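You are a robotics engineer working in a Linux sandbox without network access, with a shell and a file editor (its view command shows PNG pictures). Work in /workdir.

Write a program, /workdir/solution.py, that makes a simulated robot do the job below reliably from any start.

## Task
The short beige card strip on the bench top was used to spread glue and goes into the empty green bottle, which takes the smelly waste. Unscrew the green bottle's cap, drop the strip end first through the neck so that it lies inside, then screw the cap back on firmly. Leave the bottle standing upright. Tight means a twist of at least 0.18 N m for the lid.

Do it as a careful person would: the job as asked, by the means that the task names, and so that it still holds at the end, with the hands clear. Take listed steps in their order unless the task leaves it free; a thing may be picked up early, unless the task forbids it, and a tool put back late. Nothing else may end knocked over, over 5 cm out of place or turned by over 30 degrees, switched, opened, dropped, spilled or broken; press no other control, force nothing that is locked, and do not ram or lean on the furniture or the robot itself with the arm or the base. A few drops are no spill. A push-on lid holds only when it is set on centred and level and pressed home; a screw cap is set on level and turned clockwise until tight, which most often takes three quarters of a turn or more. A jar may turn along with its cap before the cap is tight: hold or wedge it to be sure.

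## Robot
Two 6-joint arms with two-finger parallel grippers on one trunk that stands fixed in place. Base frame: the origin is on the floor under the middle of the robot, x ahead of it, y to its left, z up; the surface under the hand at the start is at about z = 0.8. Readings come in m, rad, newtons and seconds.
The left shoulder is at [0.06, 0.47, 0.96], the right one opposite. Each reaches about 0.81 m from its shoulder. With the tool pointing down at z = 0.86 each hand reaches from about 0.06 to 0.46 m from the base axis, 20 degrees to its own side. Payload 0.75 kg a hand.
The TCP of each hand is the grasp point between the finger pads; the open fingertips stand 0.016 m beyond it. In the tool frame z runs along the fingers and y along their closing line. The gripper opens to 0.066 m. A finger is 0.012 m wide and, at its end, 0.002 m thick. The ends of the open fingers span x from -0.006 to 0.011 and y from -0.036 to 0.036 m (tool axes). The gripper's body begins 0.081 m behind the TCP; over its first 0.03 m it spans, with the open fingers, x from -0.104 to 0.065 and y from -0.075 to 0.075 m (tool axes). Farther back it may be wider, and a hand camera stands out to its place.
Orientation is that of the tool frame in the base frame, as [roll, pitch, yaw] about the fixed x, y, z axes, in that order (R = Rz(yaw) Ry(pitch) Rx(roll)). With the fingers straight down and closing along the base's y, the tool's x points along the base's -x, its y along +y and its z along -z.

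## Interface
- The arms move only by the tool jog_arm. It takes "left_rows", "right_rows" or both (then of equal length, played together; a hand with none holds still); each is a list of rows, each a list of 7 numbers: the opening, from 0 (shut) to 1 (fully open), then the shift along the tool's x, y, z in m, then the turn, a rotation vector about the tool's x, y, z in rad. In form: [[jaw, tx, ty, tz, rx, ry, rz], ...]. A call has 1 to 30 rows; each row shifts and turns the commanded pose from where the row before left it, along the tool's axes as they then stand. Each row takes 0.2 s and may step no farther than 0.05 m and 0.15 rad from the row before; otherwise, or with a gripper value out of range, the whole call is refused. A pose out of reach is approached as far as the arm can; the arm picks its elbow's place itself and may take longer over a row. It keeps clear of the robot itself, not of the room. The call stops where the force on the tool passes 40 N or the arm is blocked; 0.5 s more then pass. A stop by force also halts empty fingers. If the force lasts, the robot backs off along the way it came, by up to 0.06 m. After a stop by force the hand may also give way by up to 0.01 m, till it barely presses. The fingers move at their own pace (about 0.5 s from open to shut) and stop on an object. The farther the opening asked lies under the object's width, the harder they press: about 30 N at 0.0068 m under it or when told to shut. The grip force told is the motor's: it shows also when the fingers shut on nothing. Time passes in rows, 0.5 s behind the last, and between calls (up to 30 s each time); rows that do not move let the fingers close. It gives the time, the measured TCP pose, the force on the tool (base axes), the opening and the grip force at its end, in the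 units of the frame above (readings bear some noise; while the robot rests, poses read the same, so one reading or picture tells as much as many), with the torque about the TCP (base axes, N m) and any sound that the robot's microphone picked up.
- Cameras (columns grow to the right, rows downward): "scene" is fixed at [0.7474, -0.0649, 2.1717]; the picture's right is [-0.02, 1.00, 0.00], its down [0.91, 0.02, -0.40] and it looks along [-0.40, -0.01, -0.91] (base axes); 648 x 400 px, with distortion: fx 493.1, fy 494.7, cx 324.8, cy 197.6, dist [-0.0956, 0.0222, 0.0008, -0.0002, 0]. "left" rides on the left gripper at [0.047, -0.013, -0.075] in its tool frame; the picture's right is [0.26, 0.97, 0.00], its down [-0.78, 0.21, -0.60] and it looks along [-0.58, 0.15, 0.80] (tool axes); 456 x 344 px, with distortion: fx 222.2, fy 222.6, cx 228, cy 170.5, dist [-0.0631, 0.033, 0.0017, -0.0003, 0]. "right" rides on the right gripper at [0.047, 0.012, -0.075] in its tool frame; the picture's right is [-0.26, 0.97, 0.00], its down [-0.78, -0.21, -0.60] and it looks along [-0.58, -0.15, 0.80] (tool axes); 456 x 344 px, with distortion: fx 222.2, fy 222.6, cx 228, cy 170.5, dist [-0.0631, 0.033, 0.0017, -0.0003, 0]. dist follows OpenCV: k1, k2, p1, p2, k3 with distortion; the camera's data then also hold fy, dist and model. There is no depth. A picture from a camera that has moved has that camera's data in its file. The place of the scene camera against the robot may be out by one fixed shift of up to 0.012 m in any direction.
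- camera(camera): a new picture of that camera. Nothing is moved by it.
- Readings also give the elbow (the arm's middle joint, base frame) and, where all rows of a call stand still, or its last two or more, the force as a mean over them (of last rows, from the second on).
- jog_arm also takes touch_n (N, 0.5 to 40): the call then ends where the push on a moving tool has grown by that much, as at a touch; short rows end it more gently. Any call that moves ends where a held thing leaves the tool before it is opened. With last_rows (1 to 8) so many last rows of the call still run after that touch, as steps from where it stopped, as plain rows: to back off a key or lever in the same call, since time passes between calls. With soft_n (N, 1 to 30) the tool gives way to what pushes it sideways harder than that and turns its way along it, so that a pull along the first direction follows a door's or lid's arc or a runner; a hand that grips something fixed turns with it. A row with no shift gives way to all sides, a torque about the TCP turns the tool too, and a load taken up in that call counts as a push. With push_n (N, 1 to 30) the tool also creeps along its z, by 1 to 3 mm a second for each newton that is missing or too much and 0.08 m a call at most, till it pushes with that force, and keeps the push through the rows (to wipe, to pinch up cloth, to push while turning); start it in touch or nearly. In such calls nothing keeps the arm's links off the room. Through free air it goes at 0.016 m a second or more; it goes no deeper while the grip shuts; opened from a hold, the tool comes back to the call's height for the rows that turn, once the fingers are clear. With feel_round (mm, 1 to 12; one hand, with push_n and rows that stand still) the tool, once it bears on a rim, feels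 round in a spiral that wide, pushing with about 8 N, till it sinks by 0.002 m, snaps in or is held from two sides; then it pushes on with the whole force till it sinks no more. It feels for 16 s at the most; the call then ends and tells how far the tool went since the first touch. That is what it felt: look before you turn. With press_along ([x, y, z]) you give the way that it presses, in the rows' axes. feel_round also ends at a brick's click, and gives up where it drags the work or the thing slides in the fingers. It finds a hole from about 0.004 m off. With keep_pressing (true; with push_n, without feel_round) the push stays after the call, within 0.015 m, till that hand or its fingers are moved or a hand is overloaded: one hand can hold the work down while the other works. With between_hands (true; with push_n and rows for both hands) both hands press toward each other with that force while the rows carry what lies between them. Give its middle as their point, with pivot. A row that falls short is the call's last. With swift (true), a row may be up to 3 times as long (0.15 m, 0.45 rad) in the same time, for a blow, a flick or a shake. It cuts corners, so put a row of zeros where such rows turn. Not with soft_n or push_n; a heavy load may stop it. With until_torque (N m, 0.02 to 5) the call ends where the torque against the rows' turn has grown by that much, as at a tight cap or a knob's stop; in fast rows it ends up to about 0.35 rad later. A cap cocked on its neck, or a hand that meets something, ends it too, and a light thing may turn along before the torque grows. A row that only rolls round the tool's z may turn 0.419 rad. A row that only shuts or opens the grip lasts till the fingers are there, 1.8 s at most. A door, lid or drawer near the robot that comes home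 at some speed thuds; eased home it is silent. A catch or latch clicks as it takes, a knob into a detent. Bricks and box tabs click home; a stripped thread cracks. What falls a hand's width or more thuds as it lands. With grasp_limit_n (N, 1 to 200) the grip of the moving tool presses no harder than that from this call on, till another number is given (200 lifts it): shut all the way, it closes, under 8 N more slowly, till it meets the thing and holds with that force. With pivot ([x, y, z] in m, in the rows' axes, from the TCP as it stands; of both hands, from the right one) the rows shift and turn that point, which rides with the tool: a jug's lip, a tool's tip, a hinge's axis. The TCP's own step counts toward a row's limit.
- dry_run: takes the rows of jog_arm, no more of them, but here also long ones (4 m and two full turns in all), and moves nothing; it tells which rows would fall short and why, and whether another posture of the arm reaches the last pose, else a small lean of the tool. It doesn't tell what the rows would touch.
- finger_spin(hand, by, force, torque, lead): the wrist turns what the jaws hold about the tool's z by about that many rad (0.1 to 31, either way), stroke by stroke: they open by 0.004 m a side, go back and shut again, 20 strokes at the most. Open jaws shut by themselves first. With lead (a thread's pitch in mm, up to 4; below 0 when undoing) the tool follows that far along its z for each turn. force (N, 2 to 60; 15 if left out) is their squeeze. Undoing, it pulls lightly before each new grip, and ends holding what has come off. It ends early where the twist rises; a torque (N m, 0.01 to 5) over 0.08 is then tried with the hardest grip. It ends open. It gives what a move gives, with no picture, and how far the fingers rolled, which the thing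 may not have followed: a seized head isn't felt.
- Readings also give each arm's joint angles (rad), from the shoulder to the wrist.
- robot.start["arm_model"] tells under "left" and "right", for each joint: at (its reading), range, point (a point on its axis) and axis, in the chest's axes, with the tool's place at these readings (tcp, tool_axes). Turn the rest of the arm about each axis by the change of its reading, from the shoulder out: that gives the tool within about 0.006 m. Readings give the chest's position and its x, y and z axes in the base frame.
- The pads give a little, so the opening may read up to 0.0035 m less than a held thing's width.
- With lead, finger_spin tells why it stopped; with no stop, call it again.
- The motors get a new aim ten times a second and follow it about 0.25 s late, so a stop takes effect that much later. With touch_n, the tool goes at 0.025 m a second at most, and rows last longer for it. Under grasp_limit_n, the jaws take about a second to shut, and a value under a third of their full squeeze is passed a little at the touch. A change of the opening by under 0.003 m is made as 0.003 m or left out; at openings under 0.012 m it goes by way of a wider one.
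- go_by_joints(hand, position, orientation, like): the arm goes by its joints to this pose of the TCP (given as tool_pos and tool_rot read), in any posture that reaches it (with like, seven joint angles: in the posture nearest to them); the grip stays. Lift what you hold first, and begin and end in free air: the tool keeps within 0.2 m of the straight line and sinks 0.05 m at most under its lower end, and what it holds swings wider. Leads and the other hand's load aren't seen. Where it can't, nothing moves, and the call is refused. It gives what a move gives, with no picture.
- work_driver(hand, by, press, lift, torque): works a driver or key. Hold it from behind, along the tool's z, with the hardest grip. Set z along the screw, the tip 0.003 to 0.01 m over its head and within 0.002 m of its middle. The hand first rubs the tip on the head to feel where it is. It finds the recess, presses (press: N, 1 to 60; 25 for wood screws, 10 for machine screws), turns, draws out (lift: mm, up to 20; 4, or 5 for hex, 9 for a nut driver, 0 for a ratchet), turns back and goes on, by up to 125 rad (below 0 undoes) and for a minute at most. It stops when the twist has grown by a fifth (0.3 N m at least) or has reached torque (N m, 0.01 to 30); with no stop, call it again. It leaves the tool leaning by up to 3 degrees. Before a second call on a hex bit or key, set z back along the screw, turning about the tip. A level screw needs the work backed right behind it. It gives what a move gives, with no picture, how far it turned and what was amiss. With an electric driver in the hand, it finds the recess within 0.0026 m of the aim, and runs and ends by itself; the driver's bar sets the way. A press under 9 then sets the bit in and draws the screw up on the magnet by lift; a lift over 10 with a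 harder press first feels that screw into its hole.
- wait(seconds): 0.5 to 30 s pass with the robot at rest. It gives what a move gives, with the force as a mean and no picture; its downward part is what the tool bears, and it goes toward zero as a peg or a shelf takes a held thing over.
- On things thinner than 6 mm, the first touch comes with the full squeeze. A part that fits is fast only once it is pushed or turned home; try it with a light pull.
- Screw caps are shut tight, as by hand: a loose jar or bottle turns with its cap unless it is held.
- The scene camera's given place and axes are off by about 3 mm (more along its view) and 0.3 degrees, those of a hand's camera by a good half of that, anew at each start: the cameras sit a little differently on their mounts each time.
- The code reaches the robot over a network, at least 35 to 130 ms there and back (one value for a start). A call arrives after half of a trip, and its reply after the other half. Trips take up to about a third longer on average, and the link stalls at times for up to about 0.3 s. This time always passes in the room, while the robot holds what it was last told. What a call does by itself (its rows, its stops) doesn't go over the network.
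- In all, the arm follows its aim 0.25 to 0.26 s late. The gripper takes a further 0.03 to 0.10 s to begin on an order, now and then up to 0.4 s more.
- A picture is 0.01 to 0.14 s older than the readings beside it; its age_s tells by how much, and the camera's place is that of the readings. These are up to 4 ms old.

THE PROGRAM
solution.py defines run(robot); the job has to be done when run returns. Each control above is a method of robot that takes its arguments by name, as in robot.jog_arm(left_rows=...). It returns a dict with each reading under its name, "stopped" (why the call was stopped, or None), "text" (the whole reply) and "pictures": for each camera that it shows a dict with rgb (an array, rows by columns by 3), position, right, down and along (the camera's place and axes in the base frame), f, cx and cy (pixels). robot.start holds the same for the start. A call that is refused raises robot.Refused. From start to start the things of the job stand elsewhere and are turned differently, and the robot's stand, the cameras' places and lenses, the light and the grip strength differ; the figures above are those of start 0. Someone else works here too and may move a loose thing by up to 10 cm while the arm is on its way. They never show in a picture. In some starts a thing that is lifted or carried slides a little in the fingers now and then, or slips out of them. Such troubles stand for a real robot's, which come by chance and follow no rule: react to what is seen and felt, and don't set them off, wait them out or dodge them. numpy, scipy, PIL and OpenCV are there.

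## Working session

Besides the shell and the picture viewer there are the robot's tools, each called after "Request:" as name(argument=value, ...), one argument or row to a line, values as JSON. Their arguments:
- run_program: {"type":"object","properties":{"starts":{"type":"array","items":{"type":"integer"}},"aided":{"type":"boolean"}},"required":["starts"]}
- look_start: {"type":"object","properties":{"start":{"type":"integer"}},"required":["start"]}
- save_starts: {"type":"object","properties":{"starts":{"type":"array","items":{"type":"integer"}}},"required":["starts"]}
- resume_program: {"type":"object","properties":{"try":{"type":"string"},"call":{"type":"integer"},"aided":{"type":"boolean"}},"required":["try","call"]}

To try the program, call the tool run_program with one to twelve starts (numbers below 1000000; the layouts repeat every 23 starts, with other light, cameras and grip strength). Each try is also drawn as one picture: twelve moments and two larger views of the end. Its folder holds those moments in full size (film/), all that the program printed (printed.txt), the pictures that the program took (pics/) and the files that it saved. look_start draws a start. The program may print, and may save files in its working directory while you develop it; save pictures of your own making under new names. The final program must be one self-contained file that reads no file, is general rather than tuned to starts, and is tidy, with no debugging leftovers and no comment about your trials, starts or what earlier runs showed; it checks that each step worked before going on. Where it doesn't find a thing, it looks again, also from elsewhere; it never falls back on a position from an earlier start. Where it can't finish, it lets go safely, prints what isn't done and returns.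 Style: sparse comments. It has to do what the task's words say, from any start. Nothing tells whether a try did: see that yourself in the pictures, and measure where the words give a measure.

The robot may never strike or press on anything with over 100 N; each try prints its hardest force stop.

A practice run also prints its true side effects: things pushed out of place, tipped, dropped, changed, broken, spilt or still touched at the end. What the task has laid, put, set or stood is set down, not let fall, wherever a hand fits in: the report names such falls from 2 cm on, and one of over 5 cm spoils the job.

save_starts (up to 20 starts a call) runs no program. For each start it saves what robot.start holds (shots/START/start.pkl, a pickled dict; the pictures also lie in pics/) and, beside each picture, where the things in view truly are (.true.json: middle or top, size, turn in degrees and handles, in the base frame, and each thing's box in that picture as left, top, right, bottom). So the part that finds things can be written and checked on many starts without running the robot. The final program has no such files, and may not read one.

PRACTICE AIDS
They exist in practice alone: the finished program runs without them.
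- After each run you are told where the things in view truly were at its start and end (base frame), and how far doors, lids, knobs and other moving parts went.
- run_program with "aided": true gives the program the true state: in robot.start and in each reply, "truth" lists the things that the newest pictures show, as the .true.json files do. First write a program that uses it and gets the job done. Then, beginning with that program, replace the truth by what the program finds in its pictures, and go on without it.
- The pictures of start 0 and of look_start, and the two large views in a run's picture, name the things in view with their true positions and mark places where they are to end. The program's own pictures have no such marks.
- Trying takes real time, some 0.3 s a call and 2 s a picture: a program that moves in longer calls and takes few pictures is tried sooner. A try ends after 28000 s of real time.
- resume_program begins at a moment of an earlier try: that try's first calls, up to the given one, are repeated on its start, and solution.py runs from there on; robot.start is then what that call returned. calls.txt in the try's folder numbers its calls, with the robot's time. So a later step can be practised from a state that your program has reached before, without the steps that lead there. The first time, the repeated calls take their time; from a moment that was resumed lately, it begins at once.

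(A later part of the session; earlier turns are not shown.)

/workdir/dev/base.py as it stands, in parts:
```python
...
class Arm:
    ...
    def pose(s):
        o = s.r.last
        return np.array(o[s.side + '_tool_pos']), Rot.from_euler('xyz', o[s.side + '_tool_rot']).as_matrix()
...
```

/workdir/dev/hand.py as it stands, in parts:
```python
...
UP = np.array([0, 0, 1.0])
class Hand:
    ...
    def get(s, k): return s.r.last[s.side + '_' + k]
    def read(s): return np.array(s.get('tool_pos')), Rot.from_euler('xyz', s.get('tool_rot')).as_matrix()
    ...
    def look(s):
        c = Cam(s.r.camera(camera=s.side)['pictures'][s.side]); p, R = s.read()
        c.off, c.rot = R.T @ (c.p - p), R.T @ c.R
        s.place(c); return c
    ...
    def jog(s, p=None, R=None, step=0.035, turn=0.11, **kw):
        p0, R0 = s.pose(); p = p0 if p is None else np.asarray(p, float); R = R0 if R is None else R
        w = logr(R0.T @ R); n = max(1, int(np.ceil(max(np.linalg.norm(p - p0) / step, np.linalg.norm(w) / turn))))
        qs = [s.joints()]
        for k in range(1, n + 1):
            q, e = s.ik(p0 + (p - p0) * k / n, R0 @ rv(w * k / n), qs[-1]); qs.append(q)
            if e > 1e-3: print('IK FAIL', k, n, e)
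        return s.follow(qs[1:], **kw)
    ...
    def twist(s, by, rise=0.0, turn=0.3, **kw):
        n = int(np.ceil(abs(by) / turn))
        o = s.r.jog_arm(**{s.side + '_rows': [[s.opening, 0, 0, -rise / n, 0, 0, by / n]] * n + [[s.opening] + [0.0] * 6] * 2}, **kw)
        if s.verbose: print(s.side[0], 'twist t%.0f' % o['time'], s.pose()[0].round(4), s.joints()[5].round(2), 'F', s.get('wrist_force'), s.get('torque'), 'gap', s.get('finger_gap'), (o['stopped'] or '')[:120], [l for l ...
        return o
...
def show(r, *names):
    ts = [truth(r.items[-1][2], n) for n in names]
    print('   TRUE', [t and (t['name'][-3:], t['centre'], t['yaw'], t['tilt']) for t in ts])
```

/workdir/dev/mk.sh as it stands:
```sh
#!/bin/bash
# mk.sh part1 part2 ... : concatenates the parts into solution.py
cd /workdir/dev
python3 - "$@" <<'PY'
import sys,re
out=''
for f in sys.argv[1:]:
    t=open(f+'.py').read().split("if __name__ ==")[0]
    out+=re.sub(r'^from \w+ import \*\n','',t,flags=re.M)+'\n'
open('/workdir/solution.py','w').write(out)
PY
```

```bash
cd /workdir/dev; cat bench.py; cat strip.py; cat fit.py; cat e4.py wrap.py mont.py
```

```text
from vis import *
import time
BENCH = 0.8
def blur(a, s): return cv2.GaussianBlur(a, (0, 0), s)
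def disc(r): return cv2.getStructuringElement(cv2.MORPH_ELLIPSE, (2 * r + 1, 2 * r + 1))
def wood_mask(rgb):
    f = blur(rgb.astype(np.float32), 1.2) + 2
    a, b, l = np.log(f[..., 0] / f[..., 1]), np.log(f[..., 1] / f[..., 2]), np.log(f[..., 1])
    rough = (a > 0.06) & (a < 0.55) & (b > 0.05) & (b < 0.55) & (a + b > 0.2) & (l > np.log(45))
    if rough.sum() < 500: return np.zeros(a.shape, bool)
    ma, mb, ml = (np.median(v[rough]) for v in (a, b, l))
    return (np.abs(a - ma) < 0.09) & (np.abs(b - mb) < 0.13) & (l > ml - 0.55) & (l < ml + 0.4)

def patched(mask, r):
    """The mask with its specks and thin seams filled."""
    return cv2.morphologyEx(cv2.medianBlur(mask.astype(np.uint8), 3), cv2.MORPH_CLOSE, disc(r)) > 0

class Bench:
    RES = 0.002
    def __init__(s, cam):
        X, Y = np.meshgrid(np.arange(0.16, 0.80, s.RES), np.arange(-0.6, 0.56, s.RES), indexing='ij')
        s.P = np.stack([X, Y, np.full_like(X, BENCH)], -1)
        s.img, wood = s.flat(cam, (s.prep(cam)[0], wood_mask(cam.rgb).astype(np.uint8)), cam.p, cam.R, s.P)
        wood = patched(wood, 1)
        n, lab, st, _ = cv2.connectedComponentsWithStats((~wood).astype(np.uint8))
        wood |= (st[:, 4] * s.RES ** 2 < 0.002)[lab]
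        s.clear = cv2.morphologyEx(wood.astype(np.uint8), cv2.MORPH_OPEN, disc(20), borderValue=0) > 0
        runs = []
        for col in s.clear[:, np.abs(Y[0] + 0.05) < 0.3].T:
            if col.any():
                i = col.argmax(); j = i + np.argmin(np.r_[col[i:], False])
                if (j - i) * s.RES > 0.15: runs.append((X[i, 0], X[j - 1, 0]))
        s.front, s.back = np.percentile([r[0] for r in runs], 30), np.percentile([r[1] for r in runs], 30)
        s.mask = (cv2.erode(s.clear.astype(np.uint8), disc(3)) > 0) & (X > s.front + 0.008) & (X < s.back - 0.004)
        s.bands = {}
    def prep(s, cam):
        g = np.log(cam.rgb.astype(np.float32).mean(2) + 5)
        return [g, blur(g, 1.2), blur(g, 2.4)], cv2.erode(patched(wood_mask(cam.rgb), 3).astype(np.uint8), disc(2))
    def flat(s, cam, prep, p, R, P):
        uv = cam.project(P, p, R).astype(np.float32)
        d = P - p; dist = np.linalg.norm(d, axis=-1)
        px = cam.K[0, 0] * s.RES / np.maximum(d @ R[:, 2], 1e-3)
        lv = [cv2.remap(g, uv[..., 0], uv[..., 1], cv2.INTER_LINEAR) for g in prep[0]]
        w1, w2 = np.clip(px / 1.5 - 1, 0, 1), np.clip(px / 3 - 1, 0, 1)
        img = (lv[0] * (1 - w1) + lv[1] * w1) * (1 - w2) + lv[2] * w2
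        m = cv2.remap(prep[1], uv[..., 0], uv[..., 1], cv2.INTER_NEAREST) > 0
        m &= (d @ R[:, 2] > 0.3 * dist) & (p[2] - BENCH > 0.5 * dist)
        return img.astype(np.float32), m
    @staticmethod
    def band(img, m, sig):
        w = m.astype(np.float32)
        f = blur(img * w, sig) / (blur(w, sig) + 1e-4) - blur(img * w, 4 * sig) / (blur(w, 4 * sig) + 1e-4)
        return f * w
    def locate(s, cam, p=None, R=None, search=True, dbg=None):
        p = (cam.p if p is None else p).copy(); R = (cam.R if R is None else R).copy()
        p0, R0 = p.copy(), R.copy()
        prep = s.prep(cam)
        q, qm = s.flat(cam, prep, p, R, s.P)
        if qm.sum() < 1500: return None
        ii, jj = np.nonzero(qm); pad = 30
        box = (slice(max(ii.min() - pad, 0), ii.max() + pad), slice(max(jj.min() - pad, 0), jj.max() + pad))
        P, M, Mm = s.P[box], s.img[box], s.mask[box]
        for _ in range(2 if search else 0):
            Mb = s.band(M, Mm, 1.5); n = int((0.02 + 0.2 * (p[2] - BENCH)) / s.RES)
            Mp = cv2.copyMakeBorder(np.clip(Mb, -.08, .08), n, n, n, n, cv2.BORDER_CONSTANT, value=0)
            best = None
            for a in np.radians(np.arange(-12, 12.1, 2) if _ == 0 else np.arange(-2, 2.1, 1)):
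                Ra = rv([0, 0, a]) @ R
                q, qm = s.flat(cam, prep, p, Ra, P)
                qb = np.clip(s.band(q, qm, 1.5), -.08, .08)
                c = cv2.matchTemplate(Mp, qb, cv2.TM_CCORR) / np.sqrt(cv2.matchTemplate(Mp * Mp, qm.astype(np.float32), cv2.TM_CCORR).clip(1e-3) * (qb * qb).sum())
                i, j = np.unravel_index(c.argmax(), c.shape)
                if best is None or c[i, j] > best[0]: best = (c[i, j], Ra, np.array([i - n, j - n, 0]) * s.RES, P[qm].mean(0))
            R, shift, mid = best[1:]
            a, b = unit(mid - p), unit(mid + shift - p)
            R = rv(np.cross(a, b)) @ R
        for sig, its in ((3, 6), (1.6, 8), (0.9, 8)):
            for it in range(its):
                q, qm = s.flat(cam, prep, p, R, P)
                m = qm & Mm
                if m.sum() < 1000: return None
                A, B = s.band(M, m, sig), s.band(q, m, sig)
                k = cv2.erode(m.astype(np.uint8), np.ones((5, 5), np.uint8)) > 0
                if k.sum() < 500: return None
                sa, sb = np.median(np.abs(A[k])), np.median(np.abs(B[k]))
                A, B = np.tanh(A / (4 * sa)), np.tanh(B / (4 * sb))
                gx, gy = np.gradient((A + B) / 2, s.RES)
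                d = P[k] - p; g = np.c_[gx[k], gy[k], -(gx[k] * d[:, 0] + gy[k] * d[:, 1]) / d[:, 2]]
                J = np.c_[g, np.cross(d, g)]; r = (B - A)[k]
                sc = 1.48 * np.median(np.abs(r)); w = 1 / (1 + (r / (2 * sc)) ** 2) / sc ** 2 / (12 * sig ** 2)
                H = J.T @ (J * w[:, None]); prior = np.r_[[1 / 0.015 ** 2] * 3, [1 / 0.08 ** 2] * 3]
                e = np.r_[p - p0, logr(R @ R0.T)]
                x = 1.3 * np.linalg.solve(H + np.diag(prior), J.T @ (w * r) - prior * e)
                p = p + x[:3]; R = rv(x[3:]) @ R
                if np.abs(x[:3]).max() < 5e-5 and np.abs(x[3:]).max() < 2e-4: break
        score = np.corrcoef(A[k], B[k])[0, 1]
        sd = np.sqrt(np.diag(np.linalg.inv(H + np.diag(prior))))
        if dbg is not None: dbg.append(np.hstack([A * k, B * k]))
        return p, R, score, sd, k.sum(), np.linalg.inv(H + np.diag(prior))

def report(b, pic, o, side, tag=''):
    c = Cam(pic); t = time.time()
    res = b.locate(c)
    if res is None: print(tag, side, None); return
    p, R, sc, sd, n, _ = res
    tp = np.array(o[side + '_tool_pos']); tR = Rot.from_euler('xyz', o[side + '_tool_rot']).as_matrix()
    dR = R @ c.R.T; dt = p + dR @ (tp - c.p) - tp
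    print(tag, side, 'sc %.2f n %5d' % (sc, n), 'tcp err', (dt * 1e3).round(1), 'rot', np.degrees(logr(dR)).round(1), 'tool', np.degrees(tR.T @ logr(dR)).round(1), 'sd', (sd[:3] * 1e3).round(1), np.degrees(sd[3:]).round(2), '%.1fs' % (time.time() - t))
    return res
if __name__ == '__main__':
    log = load(sys.argv[1]); b = Bench(Cam(pics(log, 'scene')[0][1]))
    last = None
    for i, (n, k, o) in enumerate(log):
        if 'left_tool_pos' in o: last = o
        for side in ('left', 'right'):
            if side in o.get('pictures', {}): report(b, o['pictures'][side], last, side, i)
from bench import *
def find_strips(cam, p, R, box=(0.16, 0.66, -0.35, 0.45), res=0.001):
    X, Y = np.meshgrid(np.arange(box[0], box[1], res), np.arange(box[2], box[3], res), indexing='ij')
    P = np.stack([X, Y, np.full_like(X, BENCH + 0.001)], -1)
    uv = cam.project(P, p, R).astype(np.float32)
    f = cv2.remap(cam.rgb.astype(np.float32), uv[..., 0], uv[..., 1], cv2.INTER_LINEAR) + 2
    wood = cv2.remap(patched(wood_mask(cam.rgb), 2).astype(np.float32), uv[..., 0], uv[..., 1], cv2.INTER_NEAREST)
    wood *= ((P - p) @ R[:, 2] > 0.02)
    f = blur(f, 0.7)
    small = lambda a: cv2.resize(blur(cv2.resize(a, None, fx=0.125, fy=0.125, interpolation=cv2.INTER_AREA), 0.004 / res), a.shape[::-1])
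    w = small(wood) + 1e-5
    ref = np.stack([small(f[..., c] * wood) / w for c in range(3)], -1) + 1e-3
    rel = np.log(f / ref)
    pale = (rel[..., 1] > 0.25) & (rel[..., 2] > 0.15) & (rel[..., 1] - rel[..., 0] > 0.0) & (rel[..., 0] > 0.1) & (w > 0.05)
    pale = cv2.morphologyEx(pale.astype(np.uint8), cv2.MORPH_OPEN, np.ones((5, 5), np.uint8))
    n, lab, st, _ = cv2.connectedComponentsWithStats(pale)
    out = []
    for k in range(1, n):
        if not 400e-6 < st[k, 4] * res * res < 2000e-6: continue
        m = (lab == k).astype(np.uint8)
        inner, near, far = cv2.erode(m, np.ones((5, 5))) > 0, cv2.dilate(m, np.ones((7, 7))) > 0, cv2.dilate(m, np.ones((17, 17))) > 0
        ring = far & ~near
        hi, lo = np.median(f[..., 1][inner]), np.median(f[..., 1][ring])
        m = cv2.morphologyEx((near & (f[..., 1] > (hi + lo) / 2)).astype(np.uint8), cv2.MORPH_OPEN, np.ones((3, 3), np.uint8)) > 0
        if m.sum() < 100: continue
        pts = P[m]; c = pts.mean(0); ev, V = np.linalg.eigh(np.cov(pts[:, :2].T)); size = np.sqrt(12 * ev[::-1])
        fill = m.sum() * res * res / size.prod()
        cost = ((size[0] - 0.05) / 0.005) ** 2 + ((size[1] - 0.018) / 0.003) ** 2 + ((1 - fill) / 0.06) ** 2 + ((1 - wood[ring].mean()) / 0.5) ** 2
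        out.append((cost, c, np.r_[V[:, 1], 0], size, np.median(rel[inner], 0)))
    return sorted(out, key=lambda t: t[0])
if __name__ == '__main__':
    for i in range(40):
        s = pickle.load(open(f'../shots/{i}/start.pkl', 'rb')); c = Cam(s['pictures']['scene'])
        T = {x['name']: x for x in json.load(open(f'../shots/{i}/pics/000_scene.true.json'))['things']}['card strip']
        o = find_strips(c, c.p, c.R)
        print(i, [(round(k[0], 1), ((k[1] - T['centre']) * 1e3).round(0).tolist(), round((np.degrees(np.arctan2(k[2][1], k[2][0])) - T['yaw'] + 90) % 180 - 90), (k[3] * 1e3).round(0).tolist(), k[4].round(2).tolist().__repr__()[:5]) for k in o[:2]])
from hand import *
def cross_section(img, uv, nrm, offs):
    tan = nrm[:, ::-1] * [1, -1]
    g = uv[:, None, None] + offs[None, :, None, None] * nrm[:, None, None] + np.array([-1.5, 0, 1.5])[None, None, :, None] * tan[:, None, None]
    g = g.reshape(len(uv), -1, 2).astype(np.float32)
    v = cv2.remap(img, g[..., 0], g[..., 1], cv2.INTER_LINEAR, borderMode=cv2.BORDER_REPLICATE)
    return v.reshape(len(uv), len(offs), 3, 3).mean(2)

def find_edges(img, uv, nrm, tint, reach):
    """Offset along each normal of the step at which the given tint falls off, and the step's height."""
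    offs = np.arange(-reach - 2, reach + 2.01, 0.5)
    v = cross_section(img, uv, nrm, offs)
    d = v[:, :-4] - v[:, 4:]; offs = offs[2:-2]
    anyway = ~tint.any(1)
    g = np.where(anyway[:, None], np.linalg.norm(d, axis=2), np.einsum('ijk,ik->ij', d, tint))
    k = np.clip((g * np.exp(-0.5 * (offs / reach) ** 2)).argmax(1), 1, len(offs) - 2); i = np.arange(len(uv))
    for _ in range(2):
        k = np.clip(k + (g[i, k + 1] > g[i, k]) - 1 * (g[i, k - 1] > np.maximum(g[i, k], g[i, k + 1])), 1, len(offs) - 2)
    a, b, c = g[i, k - 1], g[i, k], g[i, k + 1]
    peak = (b >= a) & (b >= c)
    return offs[k] + 0.25 * (a - c) / np.minimum(a - 2 * b + c, -1e-6) * peak, b * peak

def fit_model(cam, outline, p, R, spread, reaches=(12, 8, 5, 3, 2, 2), hidden=None, dbg=None, prior=None):
    """Moves the frame (p, R) till outline(eye) lies on edges of the picture."""
    img = blur(cam.rgb.astype(np.float32), 0.7)
    p0, R0 = prior or (p, R); info = 1 / np.asarray(spread, float) ** 2
    for reach in reaches:
        X, N, tint = outline(R.T @ (cam.p - p))
        if len(X) < 8: return None
        X, N = p + X @ R.T, N @ R.T
        T = np.cross(N, X - cam.p); T /= np.linalg.norm(T, axis=1)[:, None]
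        uv = cam.project(X); t = cam.project(X + 1e-4 * T) - uv
        nrm = t[:, ::-1] * [1, -1] / (np.linalg.norm(t, axis=1)[:, None] + 1e-9)
        nrm *= np.sign(((cam.project(X + 1e-4 * N) - uv) * nrm).sum(1))[:, None]
        ok = (uv > 3).all(1) & (uv < [cam.w - 4, cam.h - 4]).all(1) & ((X - cam.p) @ cam.R[:, 2] > 0.01)
        if hidden is not None:
            ok[ok] = ~hidden[uv[ok, 1].astype(int), uv[ok, 0].astype(int)]
        if ok.sum() < 8: return None
        X, uv, nrm, tint = X[ok], uv[ok], nrm[ok], tint[ok]
        off, height = find_edges(img, uv, nrm, tint, reach)
        G = np.stack([((cam.project(X + 1e-4 * e) - uv) * nrm).sum(1) / 1e-4 for e in np.eye(3)], 1)
        J = np.c_[G @ R, np.cross(X - p, G) @ R]
        e = np.r_[R.T @ (p - p0), logr(R0.T @ R)]
        x = np.zeros(6)
        for scale in (reach, reach / 2, reach / 4, reach / 4):
            w = np.clip(height / 15 - 0.2, 0, 1) / (1 + ((off - J @ x) / max(scale, 0.6)) ** 2) ** 2 / max(scale, 1.0) ** 2
            H = J.T @ (J * w[:, None]) + np.diag(info)
            x = np.linalg.solve(H, J.T @ (w * off) - info * e)
        p, R = p + R @ x[:3], R @ rv(x[3:])
    good = (np.abs(off - J @ x) < 1.2) & (height > 6)
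    if dbg is not None: dbg.update(uv=uv, nrm=nrm, off=off, good=good, X=(X - p) @ R, G=G, res=off - J @ x, sd=np.sqrt(np.diag(np.linalg.inv(H))))
    return p, R, good.mean(), int(good.sum())

def draw(cam, d, scale=2):
    im = cv2.resize(np.clip(cam.rgb[..., ::-1] * 1.3, 0, 255).astype(np.uint8), None, fx=scale, fy=scale, interpolation=cv2.INTER_CUBIC)
    for u, g in zip(d['uv'], d['good']):
        cv2.circle(im, tuple(np.round((u + .5) * scale - .5).astype(int)), 1, (255, 0, 255) if g else (0, 0, 255), -1)
    return im

GREEN, PALE, RED, DARK, ANY = np.array([[-.5, 1, -.5], [.5, 0, .5], [1, -.3, 0], [-.4, -.4, -.4], [0, 0, 0]], float)
BODY = np.array([[0.0, 0.026], [0.006, 0.030], [0.112, 0.030], [0.126, 0.0293], [0.14, 0.0272], [0.16, 0.0215], [0.185, 0.0135], [0.19, 0.0135]])
CAP_R, CAP_H, TOP = 0.0165, 0.016, 0.206
LABEL = ()
CAPPED = np.r_[BODY, [[0.1901, CAP_R], [TOP, CAP_R]]]

def blocked(X, eye, profile, near, far):
    """Whether the sight lines through X cut the solid, between these distances beyond X."""
    d = X - eye; d /= np.linalg.norm(d, axis=1)[:, None]
    Q = X[:, None] + np.arange(near, far, 0.002)[None, :, None] * d[:, None]
    return (np.hypot(Q[..., 0], Q[..., 1]) < np.interp(Q[..., 2], *profile.T, left=0, right=0) - 0.0003).any(1)

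def flanks(eye, profile, zs):
    r = np.interp(zs, *profile.T); slope = (np.interp(zs + 5e-4, *profile.T) - np.interp(zs - 5e-4, *profile.T)) / 1e-3
    c = (r - slope * (zs - eye[2])) / np.hypot(eye[0], eye[1]); k = np.abs(c) < 0.98
    a = np.arctan2(eye[1], eye[0]) + np.r_[np.arccos(c[k]), -np.arccos(c[k])]
    r, slope, zs = (np.tile(v[k], 2) for v in (r, slope, zs))
    return np.c_[r * np.cos(a), r * np.sin(a), zs], np.c_[np.cos(a), np.sin(a), -slope]

def circle(eye, r, z, n):
    a = np.linspace(0, 2 * np.pi, n, endpoint=False)
    out = np.c_[np.cos(a), np.sin(a), 0 * a]; X = out * r + [0, 0, z]
    N = np.cross(np.c_[-np.sin(a), np.cos(a), 0 * a], X - eye); N /= np.linalg.norm(N, axis=1)[:, None]
    return X, N * np.sign((N * out).sum(1))[:, None], ((eye - X) * out).sum(1) / np.linalg.norm(eye - X, axis=1)

def bottle_outline(eye):
    parts = []
    X, N = flanks(eye, CAPPED, np.arange(0.008, 0.183, 0.003)); parts.append((X, N, np.tile(GREEN, (len(X), 1))))
    for z, sign in zip(LABEL, (-1, 1)):
        X, N, facing = circle(eye, 0.03, z, 60); k = facing > 0.25
        parts.append((X[k], N[k] * sign * np.sign(N[k, 2:]), np.tile(RED, (k.sum(), 1))))
    X, N = flanks(eye, CAPPED, np.arange(0.192, 0.205, 0.002))
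    Xc, Nc, facing = circle(eye, CAP_R, TOP, 60)
    inner = np.r_[np.zeros(len(X), bool), (facing > 0) == (eye[2] > TOP)]
    X, N = np.r_[X, Xc], np.r_[N, Nc]
    tint = np.where(blocked(X, eye, BODY, 0.002, 0.22)[:, None], PALE, GREEN); tint[inner] = ANY
    parts.append((X, N, tint))
    X, N, tint = (np.concatenate(v) for v in zip(*parts))
    k = ~blocked(X, eye, CAPPED, -0.22, -0.003)
    return X[k], N[k], tint[k]

def finger_mask(cam, p, R, gap, grow=9):
    m = np.zeros((cam.h, cam.w), np.uint8)
    for sgn in (-1, 1):
        pts = [[x, sgn * (gap / 2 + t), z] for z, xs, ts in ((0.016, (-0.003, 0.008), (0, 0.003)), (-0.02, (-0.009, 0.02), (0, 0.014)), (-0.045, (-0.014, 0.028), (0, 0.022)), (-0.06, (-0.02, 0.03), (0, 0.03))) for x in xs for t in ts]
        cv2.fillConvexPoly(m, cv2.convexHull(cam.project(p + np.array(pts) @ R.T).astype(np.int32)), 1)
    return cv2.dilate(m, np.ones((grow, grow), np.uint8)) > 0

def greenness(rgb):
    f = blur(rgb.astype(np.float32), 0.8)
    return (f @ GREEN.astype(np.float32)) / (f.mean(2) + 15)

def spot_bottle(cam, near=None, span=0.04, hidden=None):
    """Place on the bench at which an upright bottle best covers the picture's green."""
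    g = np.clip((greenness(cam.rgb) - 0.12) / 0.12, 0, 1).astype(np.float32)
    known = np.ones_like(g) if hidden is None else (~hidden).astype(np.float32)
    zs = np.arange(0.01, 0.205, 0.012); r = np.interp(zs, *CAPPED.T)
    def best(xs, ys):
        B = np.stack(np.meshgrid(xs, ys, [BENCH], indexing='ij'), -1).reshape(-1, 3)
        side = np.cross(UP, B - cam.p); side /= np.linalg.norm(side, axis=1)[:, None] + 1e-9
        fr = np.array([-0.8, -0.4, 0, 0.4, 0.8])
        P = B[:, None, None] + zs[None, :, None, None] * UP + (r[:, None] * fr)[None, :, :, None] * side[:, None, None]
        uv = cam.project(P).reshape(len(B), -1, 2).astype(np.float32)
        v, k = (cv2.remap(a, uv[..., 0], uv[..., 1], cv2.INTER_LINEAR) for a in (g * known, known))
        sc = (v.sum(1) + 0.6 * (1 - k).sum(1)) / v.shape[1]
        top = sc > sc.max() - 0.03; top &= np.linalg.norm(B - B[sc.argmax()], axis=1) < 0.03
        return B[top].mean(0), v.sum(1)[sc.argmax()] / v.shape[1]
    if near is None: near = best(np.arange(0.15, 0.7, 0.008), np.arange(-0.45, 0.6, 0.008))[0]; span = 0.016
    d = np.arange(-span, span + 1e-4, 0.002)
    return best(near[0] + d, near[1] + d)
if __name__ == '__main__':
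    np.set_printoptions(suppress=True, linewidth=200)
    log = load('003_start0'); S = Cam(pics(log, 'scene')[0][1]); b = Bench(S)
    foot, sc = spot_bottle(S); print(foot, sc)
    d = {}; res = fit_model(S, bottle_outline, foot, np.eye(3), [.01, .01, 1e-4, 1e-4, 1e-4, 1e-4], (4, 2, 2), dbg=d); print(res[0], res[2:])
    ims = []
    for i, pic in pics(log, 'left')[1:]:
        o = [x[2] for x in log[:i] if 'left_tool_pos' in x[2]][-1]
        c = Cam(pic); hid = finger_mask(c, np.array(o['left_tool_pos']), Rot.from_euler('xyz', o['left_tool_rot']).as_matrix(), 0.066)
        c.p, c.R, *_ = b.locate(c)
        f, sc = spot_bottle(c, foot, hidden=hid)
        p, R, q, n = fit_model(c, bottle_outline, f, np.eye(3), [.02, .02, .01, .05, .05, 1e-4], hidden=hid, dbg=d)
        print(i, f.round(4), round(sc, 2), p.round(4), (p + TOP * R[:, 2]).round(4), np.degrees(logr(R)).round(1), round(q, 2), n, (d['sd'] * [1e3, 1e3, 1e3, 57, 57, 57]).round(2))
        c.rgb = c.rgb.copy(); c.rgb[hid, 2] += 40
        ims.append(draw(c, d)[:, 200:700])
    cv2.imwrite('/tmp/m.png', np.hstack([ims[2], ims[4], ims[5]]))
def see_bottle(H, near, tilt=0.02, c=None):
    c = c or H.look(); hid = finger_mask(c, *H.pose(), H.get('finger_gap'))
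    f, sc = spot_bottle(c, near, 0.012, hidden=hid)
    p, R, q, n = fit_model(c, bottle_outline, near, np.eye(3), [.02, .02, .003, tilt, tilt, 1e-4], hidden=hid)
    print('  bottle', f.round(4), round(sc, 2), p.round(4), (p + TOP * R[:, 2]).round(4), np.degrees(logr(R)).round(1), round(q, 2), n)
    return p, R
def main(r):
    S = Cam(r.start['pictures']['scene']); B = Bench(S); print(B.front, B.back)
    foot, _ = spot_bottle(S)
    foot = fit_model(S, bottle_outline, foot, np.eye(3), [.01, .01, 1e-4, 1e-4, 1e-4, 1e-4], (4, 2, 2))[0]
    L, H = Hand(r, 'left'), Hand(r, 'right')
    az = np.arctan2(foot[1] + 0.47, foot[0] - 0.06); u = np.array([np.cos(az), np.sin(az), 0])
    H.jog(foot + 0.25 * UP - 0.25 * u, tool_R(az, 0.0)); H.level(B)
    H.jog(foot + 0.20 * UP - 0.16 * u, tool_R(az, 0.5)); foot, _ = see_bottle(H, foot, c=H.level(B))
    H.jog(foot + 0.14 * UP - 0.14 * u, tool_R(az, 1.0)); see_bottle(H, foot)
    Rg = tool_R(az, 1.42)
    H.goto(foot + 0.09 * UP - 0.12 * u, Rg, 0.003); foot, Rb = see_bottle(H, foot)
    for d in (0.08, 0.055):
        H.goto(foot + (0.085 * UP - d * u), Rg, 0.002); foot, Rb = see_bottle(H, foot)
    H.jog(foot + (0.085 * UP + 0.003 * u), Rg, step=0.01); H.look(); show(r, 'thinner bottle')
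    H.grip(0.0, still=6); H.look(); show(r, 'thinner bottle')
    az = np.arctan2(foot[1] - 0.47, foot[0] - 0.06); Rt = tool_R(az, 0)
    L.jog(foot + 0.3 * UP, Rt); foot, Rb = see_bottle(L, foot, 0.001, L.level(B))
    L.twist(2.8); Rt = tool_R(az, 0, 2.8)
    L.goto(foot + 0.24 * UP, Rt, 0.002); foot, Rb = see_bottle(L, foot, 0.001, L.level(B))
    L.goto(foot + 0.209 * UP, Rt, 0.0015); see_bottle(L, foot, 0.001)
    L.grip(0.0, still=6); L.look(); show(r, 'thinner bottle', 'lid')
    for k in range(4):
        L.twist(-1.4, 0.0007); L.look(); show(r, 'thinner bottle', 'lid'); print(H.pose()[0].round(4))
    for k in range(3):
        L.jog(L.pose()[0] + 0.006 * UP, step=0.002); L.look(); show(r, 'thinner bottle', 'lid'); print(H.pose()[0].round(4))
    r.camera(camera='scene')
    p, R = L.pose(); seat = p - 0.017 * UP
    for dz in (0.02, 0.045):
        L.jog(p + dz * UP, R); L.look()
    L.twist(-0.1)
    L.jog(p + 0.03 * UP, tool_R(az, 0, -2.0)); L.look()
    u = np.array([np.cos(az), np.sin(az), 0])
    L.jog(p + 0.03 * UP - 0.03 * u, tool_R(az, 0, 0.0)); L.look(); H.look()
    L.jog(p + 0.0 * UP - 0.06 * u, tool_R(az, 0.3, 0.0)); L.look()
    L.jog(p + 0.03 * UP, tool_R(az, 0, 0.0))
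    R = tool_R(az, 0, -2.8)
    L.jog(p + 0.02 * UP, R); L.look()
    L.goto(p, R); L.look(); show(r, 'thinner bottle', 'lid')
    o = L.jog(p - 0.03 * UP, R, step=0.002, touch_n=5); L.look(); show(r, 'thinner bottle', 'lid')
    for k in range(5):
        o = L.twist(1.1, -0.0006, turn=0.2); L.look(); show(r, 'thinner bottle', 'lid'); print(H.pose()[0].round(4), H.get('torque'))
    print(o['text'])
REPLAY = ('008_start19', 46)
def run(robot):
    import io, contextlib, traceback
    np.set_printoptions(suppress=True, linewidth=200)
    r = Log(robot)
    with open('out.txt', 'w') as f, contextlib.redirect_stdout(f):
        try: main(r)
        except Exception: print(traceback.format_exc())
    r.save()
import sys, cv2, numpy as np, glob, os
def mont(files, cols=3, scale=1.0, out='/tmp/m.png'):
    ims=[]
    for f in files:
        im = cv2.imread(f) if isinstance(f,str) else f.copy()
        if im.shape[:2]!=(344,456) and isinstance(f,str):
            s=min(456/im.shape[1],344/im.shape[0]); t=cv2.resize(im,None,fx=s,fy=s,interpolation=cv2.INTER_AREA); im=np.zeros((344,456,3),np.uint8); im[:t.shape[0],:t.shape[1]]=t
        if scale!=1: im=cv2.resize(im,None,fx=scale,fy=scale,interpolation=cv2.INTER_CUBIC if scale>1 else cv2.INTER_AREA)
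        if isinstance(f,str): cv2.putText(im,os.path.basename(f)[:-4],(3,14),0,0.5,(0,255,255),1)
        ims.append(im)
    while len(ims)%cols: ims.append(np.zeros_like(ims[0]))
    cv2.imwrite(out,np.vstack([np.hstack(ims[i:i+cols]) for i in range(0,len(ims),cols)]))
if __name__=='__main__':
    mont(sys.argv[3:],int(sys.argv[1]),float(sys.argv[2]))
```

```bash
cd /workdir; ls runs/009_start19/pics | tail -20; python3 dev/mont.py 4 1 $(ls runs/009_start19/pics/*.png | grep -v scene | head -16); cat runs/009_start19/out.txt | tail -22
```

```text
070_right.json
070_right.png
072_left.json
072_left.png
076_left.json
076_left.png
083_left.json
083_left.png
085_left.json
085_left.png
088_left.json
088_left.png
090_left.json
090_left.png
092_left.json
092_left.png
095_left.json
095_left.png
097_left.json
097_left.png
time: 111.6
left_tool_pos: [0.4246, 0.0986, 1.0179]
left_tool_rot: [-3.091, -0.023, -0.419]
left_wrist_force: [0.9, -1.8, 2.4]
left_mean force: [0.28, -1.0, 1.46]
left_torque: [-0.03, -0.13, 0.0]
left_finger_gap: 0.031
left_gripper_force: 33.6
left_joint angles: [0.817, 0.627, 0.0, 0.782, -0.058, 1.731, -2.752]
left_elbow: [0.2129, 0.307, 1.1681]
right_tool_pos: [0.4274, 0.0874, 0.893]
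right_tool_rot: [2.423, 1.424, -2.904]
right_wrist_force: [0.2, 1.9, -0.9]
right_mean force: [0.93, 0.85, -0.87]
right_torque: [0.11, -0.07, 0.01]
right_finger_gap: 0.0554
right_gripper_force: 32.3
right_joint angles: [0.998, 0.798, 0.0, 1.555, 0.059, -0.674, 0.054]
right_elbow: [0.1991, -0.2541, 1.1269]
left joints allow a turn about the tool's z of: [0.175, -5.76]
chest position: [-0.0001, 0.0001, 0.96]
chest axes: [[1.0, 0.0, 0.0], [0.0, 1.0, 0.0], [0.0, 0.0, 1.0]]
```

View /tmp/m.png

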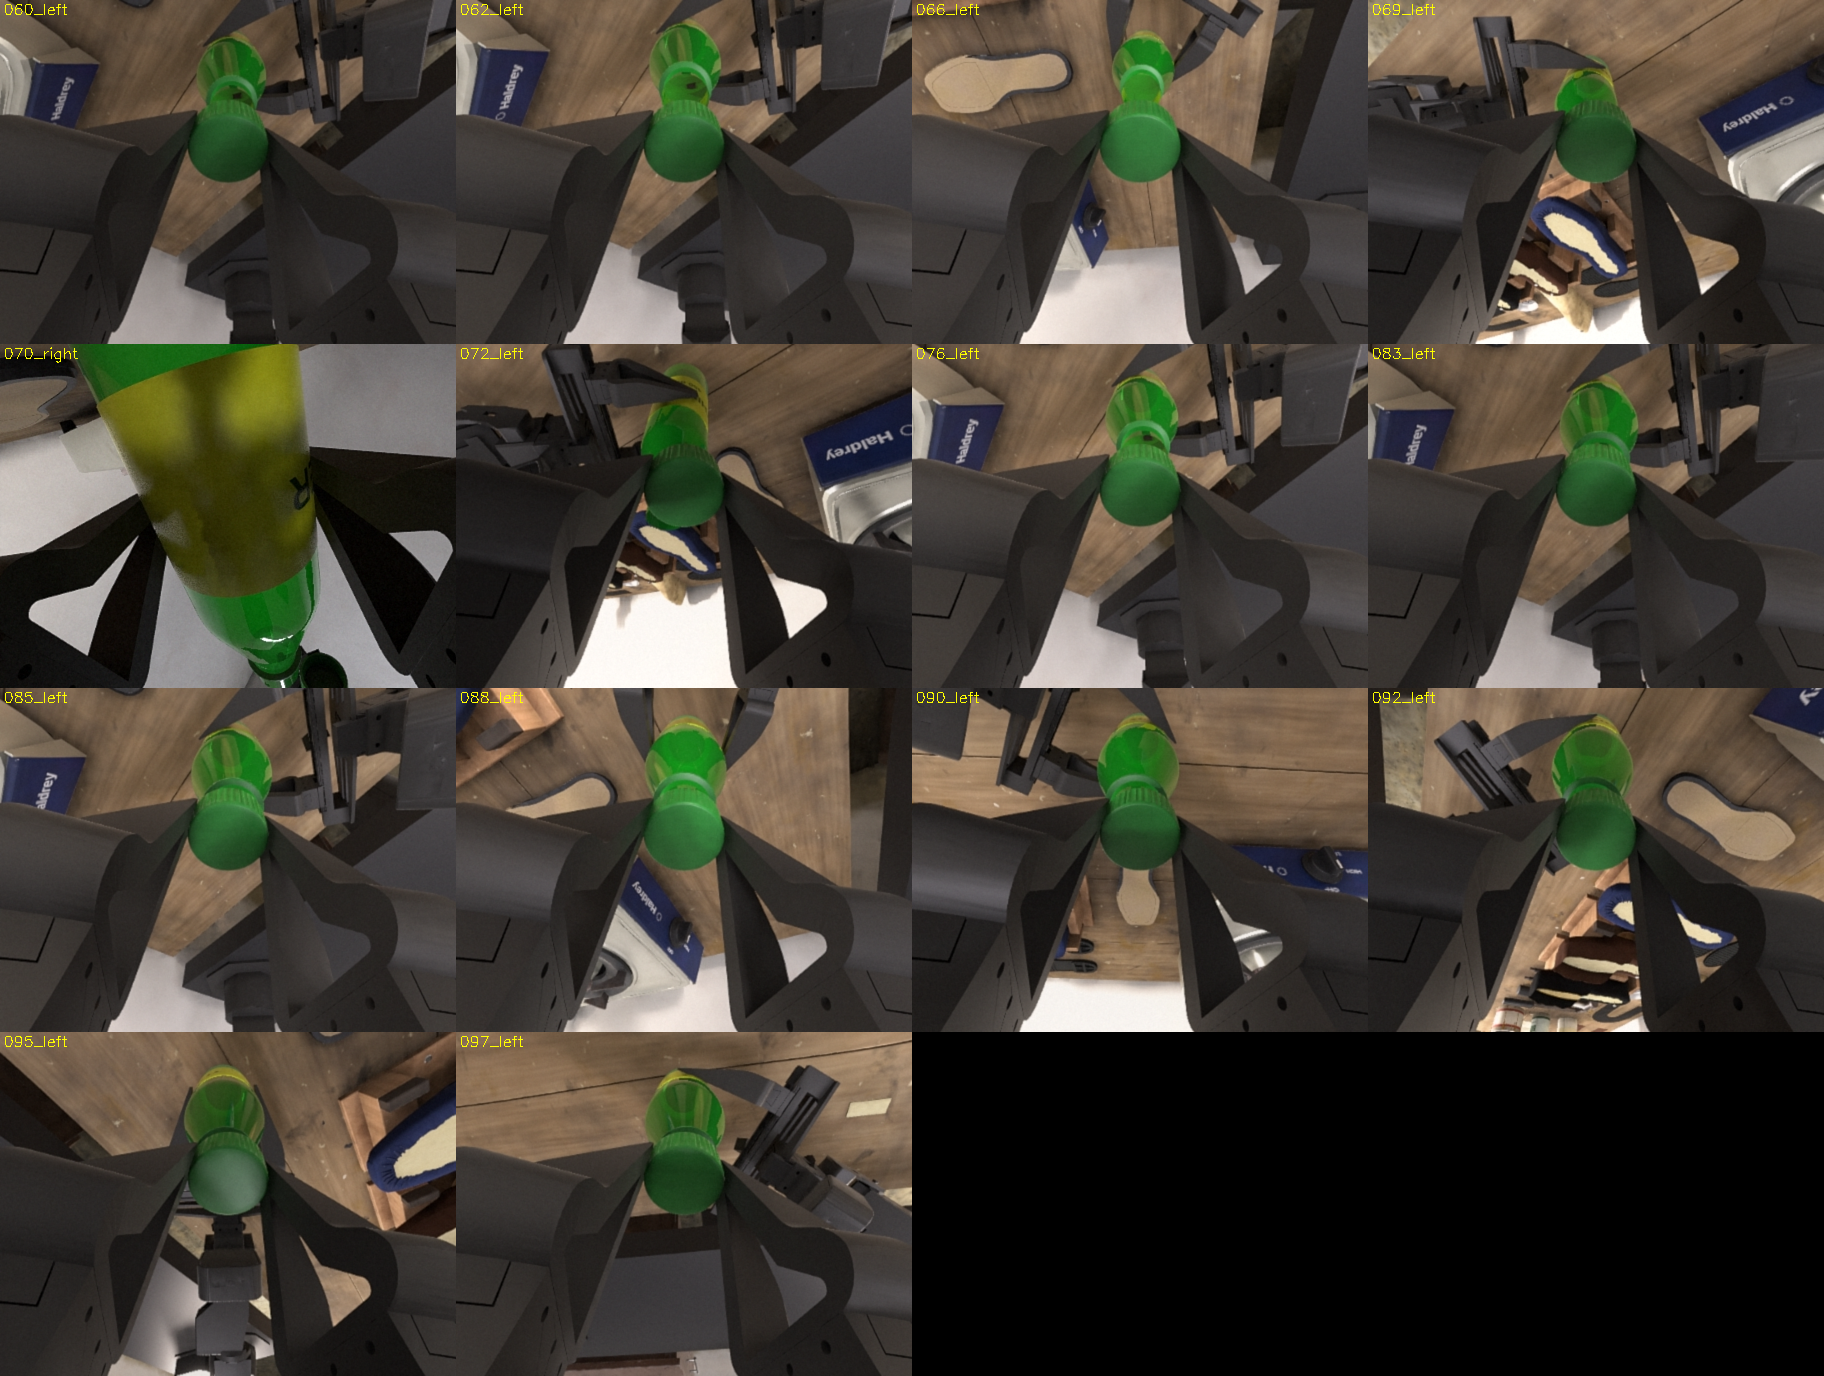

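```bash
cd /workdir; cat > /tmp/z.py <<'E'
import cv2,numpy as np
ims=[]
for n in ('060_left','062_left','066_left','076_left','083_left','085_left'):
    im=cv2.imread(f'runs/009_start19/pics/{n}.png')[10:190,170:290]
    ims.append(cv2.resize(im,None,fx=5,fy=5,interpolation=cv2.INTER_CUBIC))
cv2.imwrite('/tmp/m.png',np.vstack([np.hstack(ims[:3]),np.hstack(ims[3:])]))
E
python3 /tmp/z.py; ls runs/009_start19; cat runs/009_start19/calls.txt | tail -50
```

```text
calls.txt
film
film.png
log.pkl
out.txt
pics
printed.txt
solution.py
30 45.1 s jog_arm
31 45.2 s camera
32 47.3 s jog_arm
33 47.4 s camera
34 49.5 s jog_arm
35 49.6 s camera
36 51.7 s jog_arm
37 51.9 s camera
38 53.9 s jog_arm
39 54.1 s camera
40 56.0 s jog_arm
41 56.1 s camera
42 58.0 s jog_arm
43 58.1 s camera
44 60.0 s jog_arm
45 60.1 s camera
46 60.4 s camera
47 69.0 s jog_arm
48 69.2 s camera
49 70.5 s jog_arm
50 70.6 s camera
51 71.8 s jog_arm
52 74.7 s jog_arm
53 74.9 s camera
54 79.8 s jog_arm
55 79.9 s camera
56 80.1 s camera
57 81.8 s jog_arm
58 81.9 s camera
59 83.7 s jog_arm
60 90.1 s jog_arm
61 90.2 s camera
62 91.5 s jog_arm
63 92.8 s jog_arm
64 94.1 s jog_arm
65 95.4 s jog_arm
66 96.7 s jog_arm
67 96.8 s camera
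68 99.5 s jog_arm
69 99.7 s camera
70 102.0 s jog_arm
71 102.1 s camera
72 104.4 s jog_arm
73 104.5 s camera
74 106.8 s jog_arm
75 106.9 s camera
76 109.2 s jog_arm
77 109.3 s camera
78 111.6 s jog_arm
79 111.7 s camera
```

View /tmp/m.png

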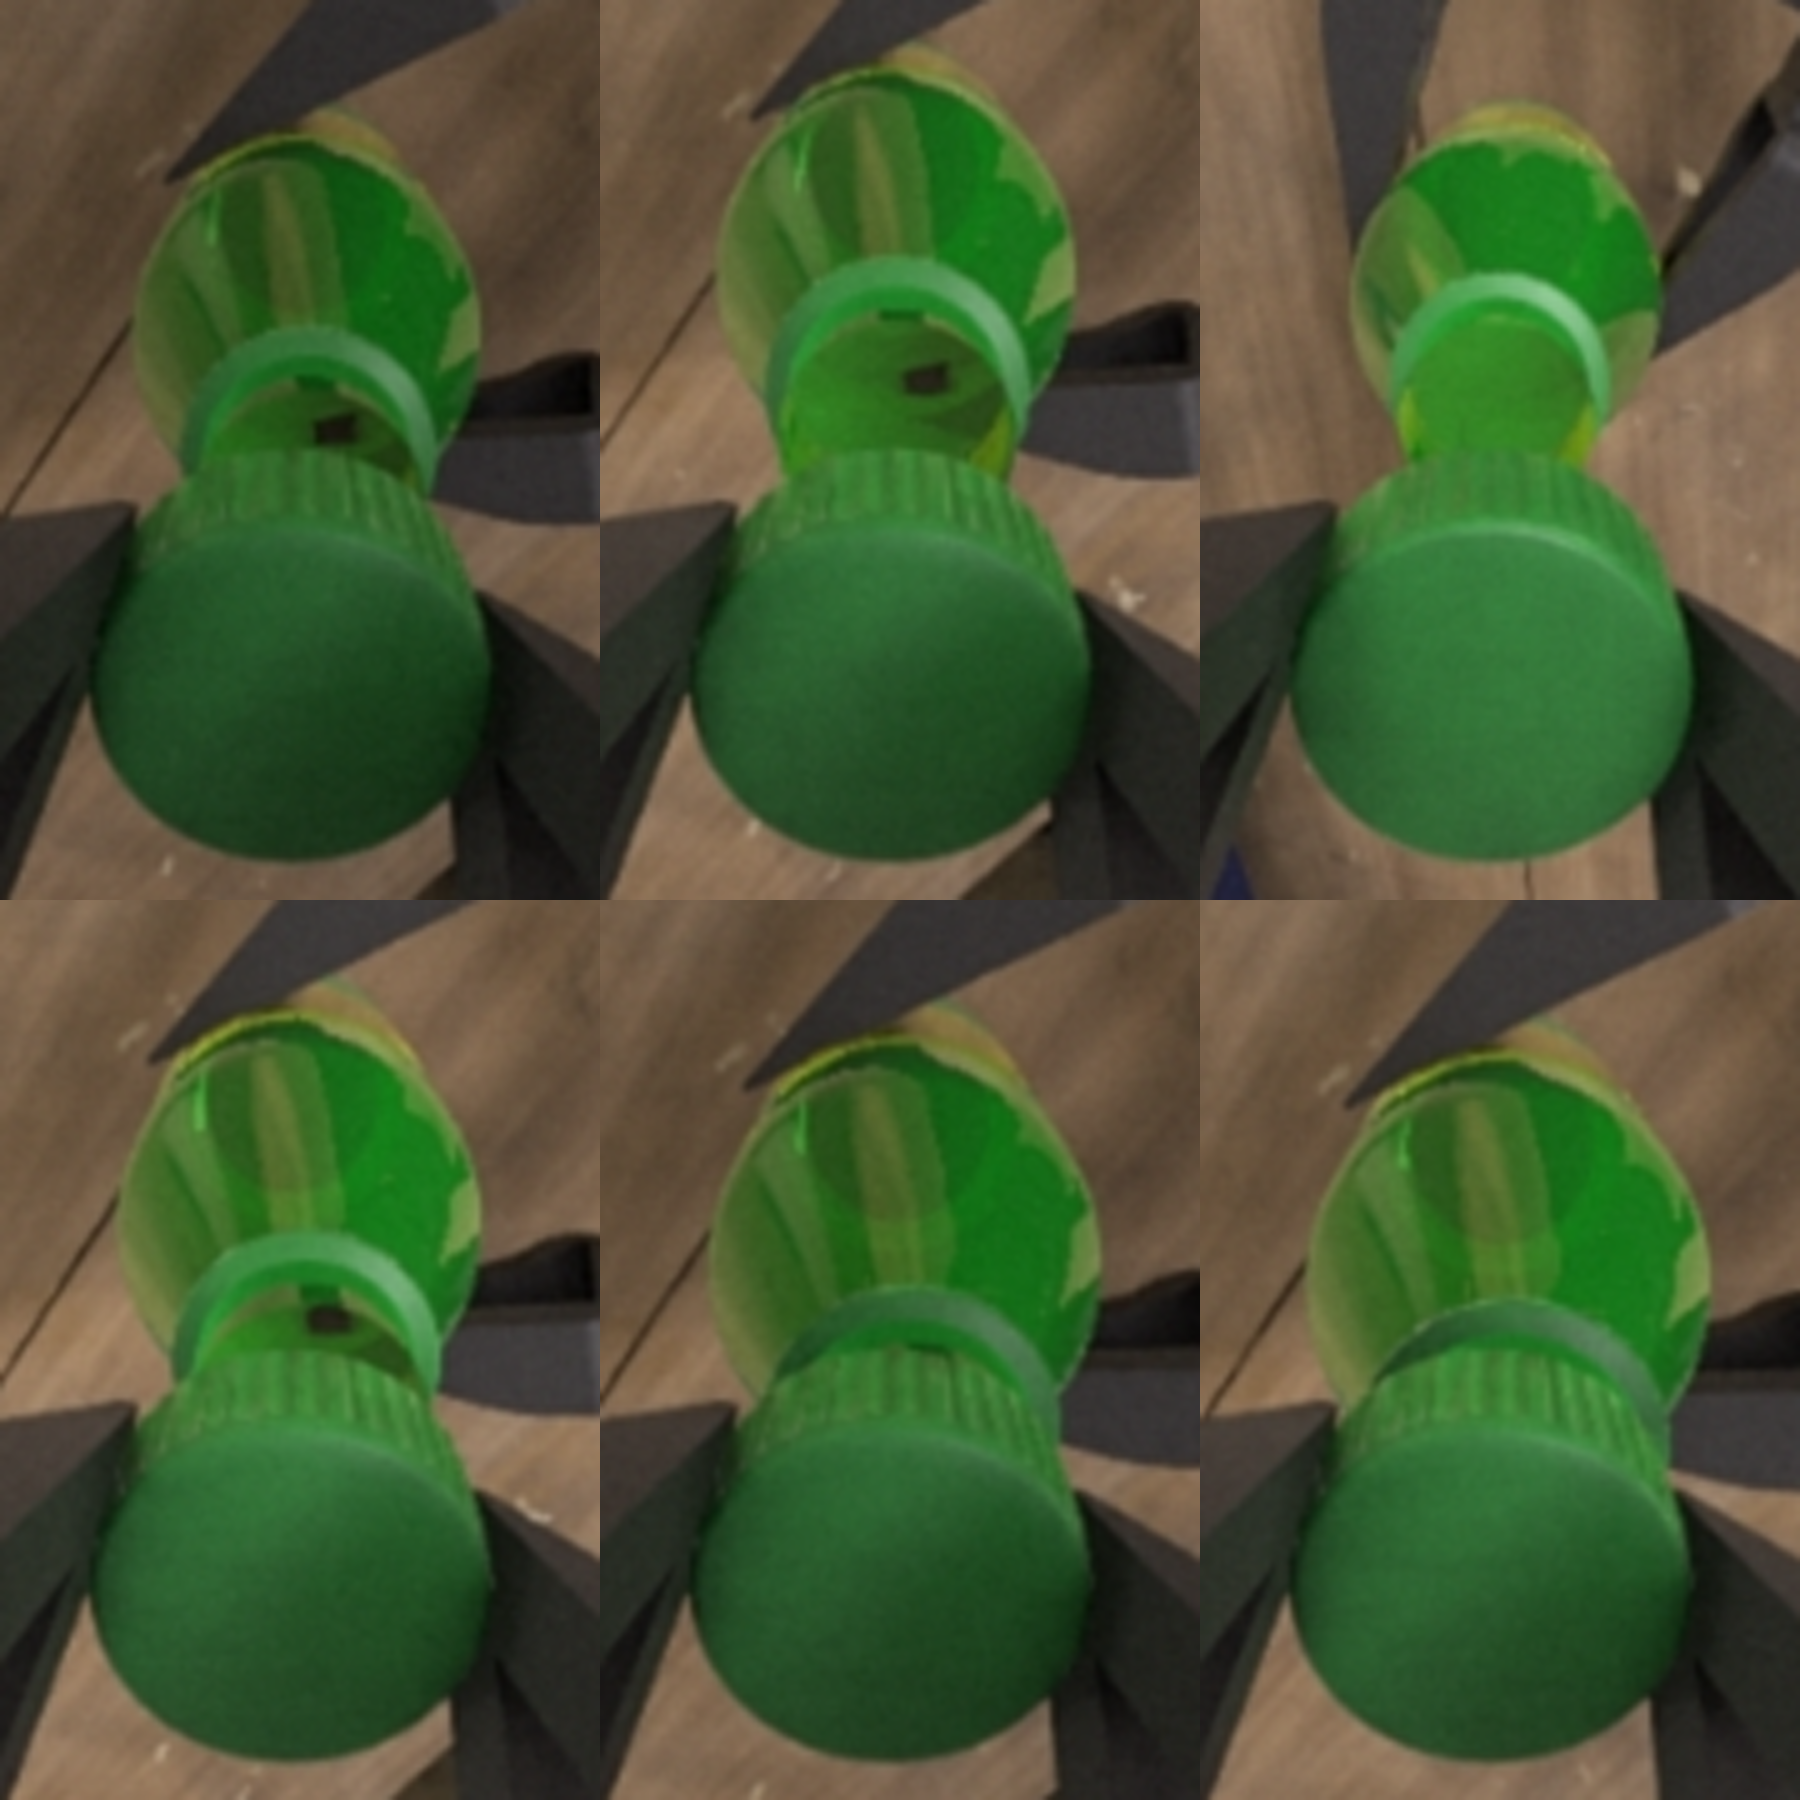

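```bash
cd /workdir/dev; python3 - <<'E'
t=open('e4.py').read()
i=t.index("    o = L.jog(p - 0.03 * UP")
t=t[:i]+'''    print('====')
    Z = [0.0] + [0.0] * 6
    def rep(o):
        print(o['text'].split('left_tool_pos')[0][:600], L.pose()[0].round(4), L.get('wrist_force'), L.get('torque')); L.look(); show(r, 'thinner bottle', 'lid')
    rep(r.jog_arm(left_rows=[[0, 0, 0, 0.002, 0, 0, 0]] * 3))
    rep(r.jog_arm(left_rows=[Z] * 10, push_n=8, feel_round=5))
    for k in range(5):
        rep(L.twist(1.1, 0, turn=0.2, push_n=5, until_torque=0.3))
        print(H.pose()[0].round(4), H.get('torque'))
    print(r.last['text'])
REPLAY = ('009_start19', 67)
'''
open('e5.py','w').write(t)
E
./mk.sh base vis bench strip hand fit wrap e5; cat /workdir/runs/009_start19/printed.txt
```

```text
(no output)
```

Request:
resume_program(
  try="009_start19",
  call=67,
  aided=true,
)

```text
start 19: the program ran to its end; ended at 137 s after 14 calls; force stops 0; side effects: thinner bottle is still touched; thinner bottle/cap is still touched; picture: runs/010_start19/film.png
truly, at the start (base frame, m): thinner bottle middle [0.421, 0.093, 0.901], turned -141.0 degrees; card strip middle [0.378, -0.14, 0.801], turned 89.0 degrees; lid middle [0.421, 0.093, 0.998], turned -141.0 degrees; lasting margin middle [0.571, -0.348, 0.9], its own corners [[0.64, -0.32, 0.887], [0.522, -0.319, 0.914], [0.522, -0.372, 0.914], [0.64, -0.387, 0.887]], 44% lying open
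truly, at the end (base frame, m): thinner bottle middle [0.423, 0.095, 0.902], turned -142.0 degrees; card strip middle [0.378, -0.14, 0.801], turned 89.0 degrees; lid middle [0.426, 0.097, 0.999], turned -105.0 degrees; bound insole middle [0.65, 0.101, 0.807], turned 2.0 degrees; bound insole middle [0.65, 0.101, 0.802], turned 0.0 degrees; shoe on its last middle [0.64, -0.051, 0.853], turned -180.0 degrees; bench stove knob middle [0.55, 0.358, 0.858], turned to 0.0 degrees (shut 0.0, open 150.0); lasting margin middle [0.571, -0.202, 0.901], its own corners [[0.64, -0.163, 0.887], [0.522, -0.178, 0.915], [0.522, -0.231, 0.916], [0.64, -0.23, 0.887]], 49% lying open; shoe on its last middle [0.64, -0.201, 0.853], turned -180.0 degrees; bench gas stove middle [0.734, 0.34, 0.867], turned -90.0 degrees
truly, parts that move: bench stove knob turns from 0 (shut) to 150 (open) degrees: 0 at the start, 0 to 0 on the way, 0 at the end
```

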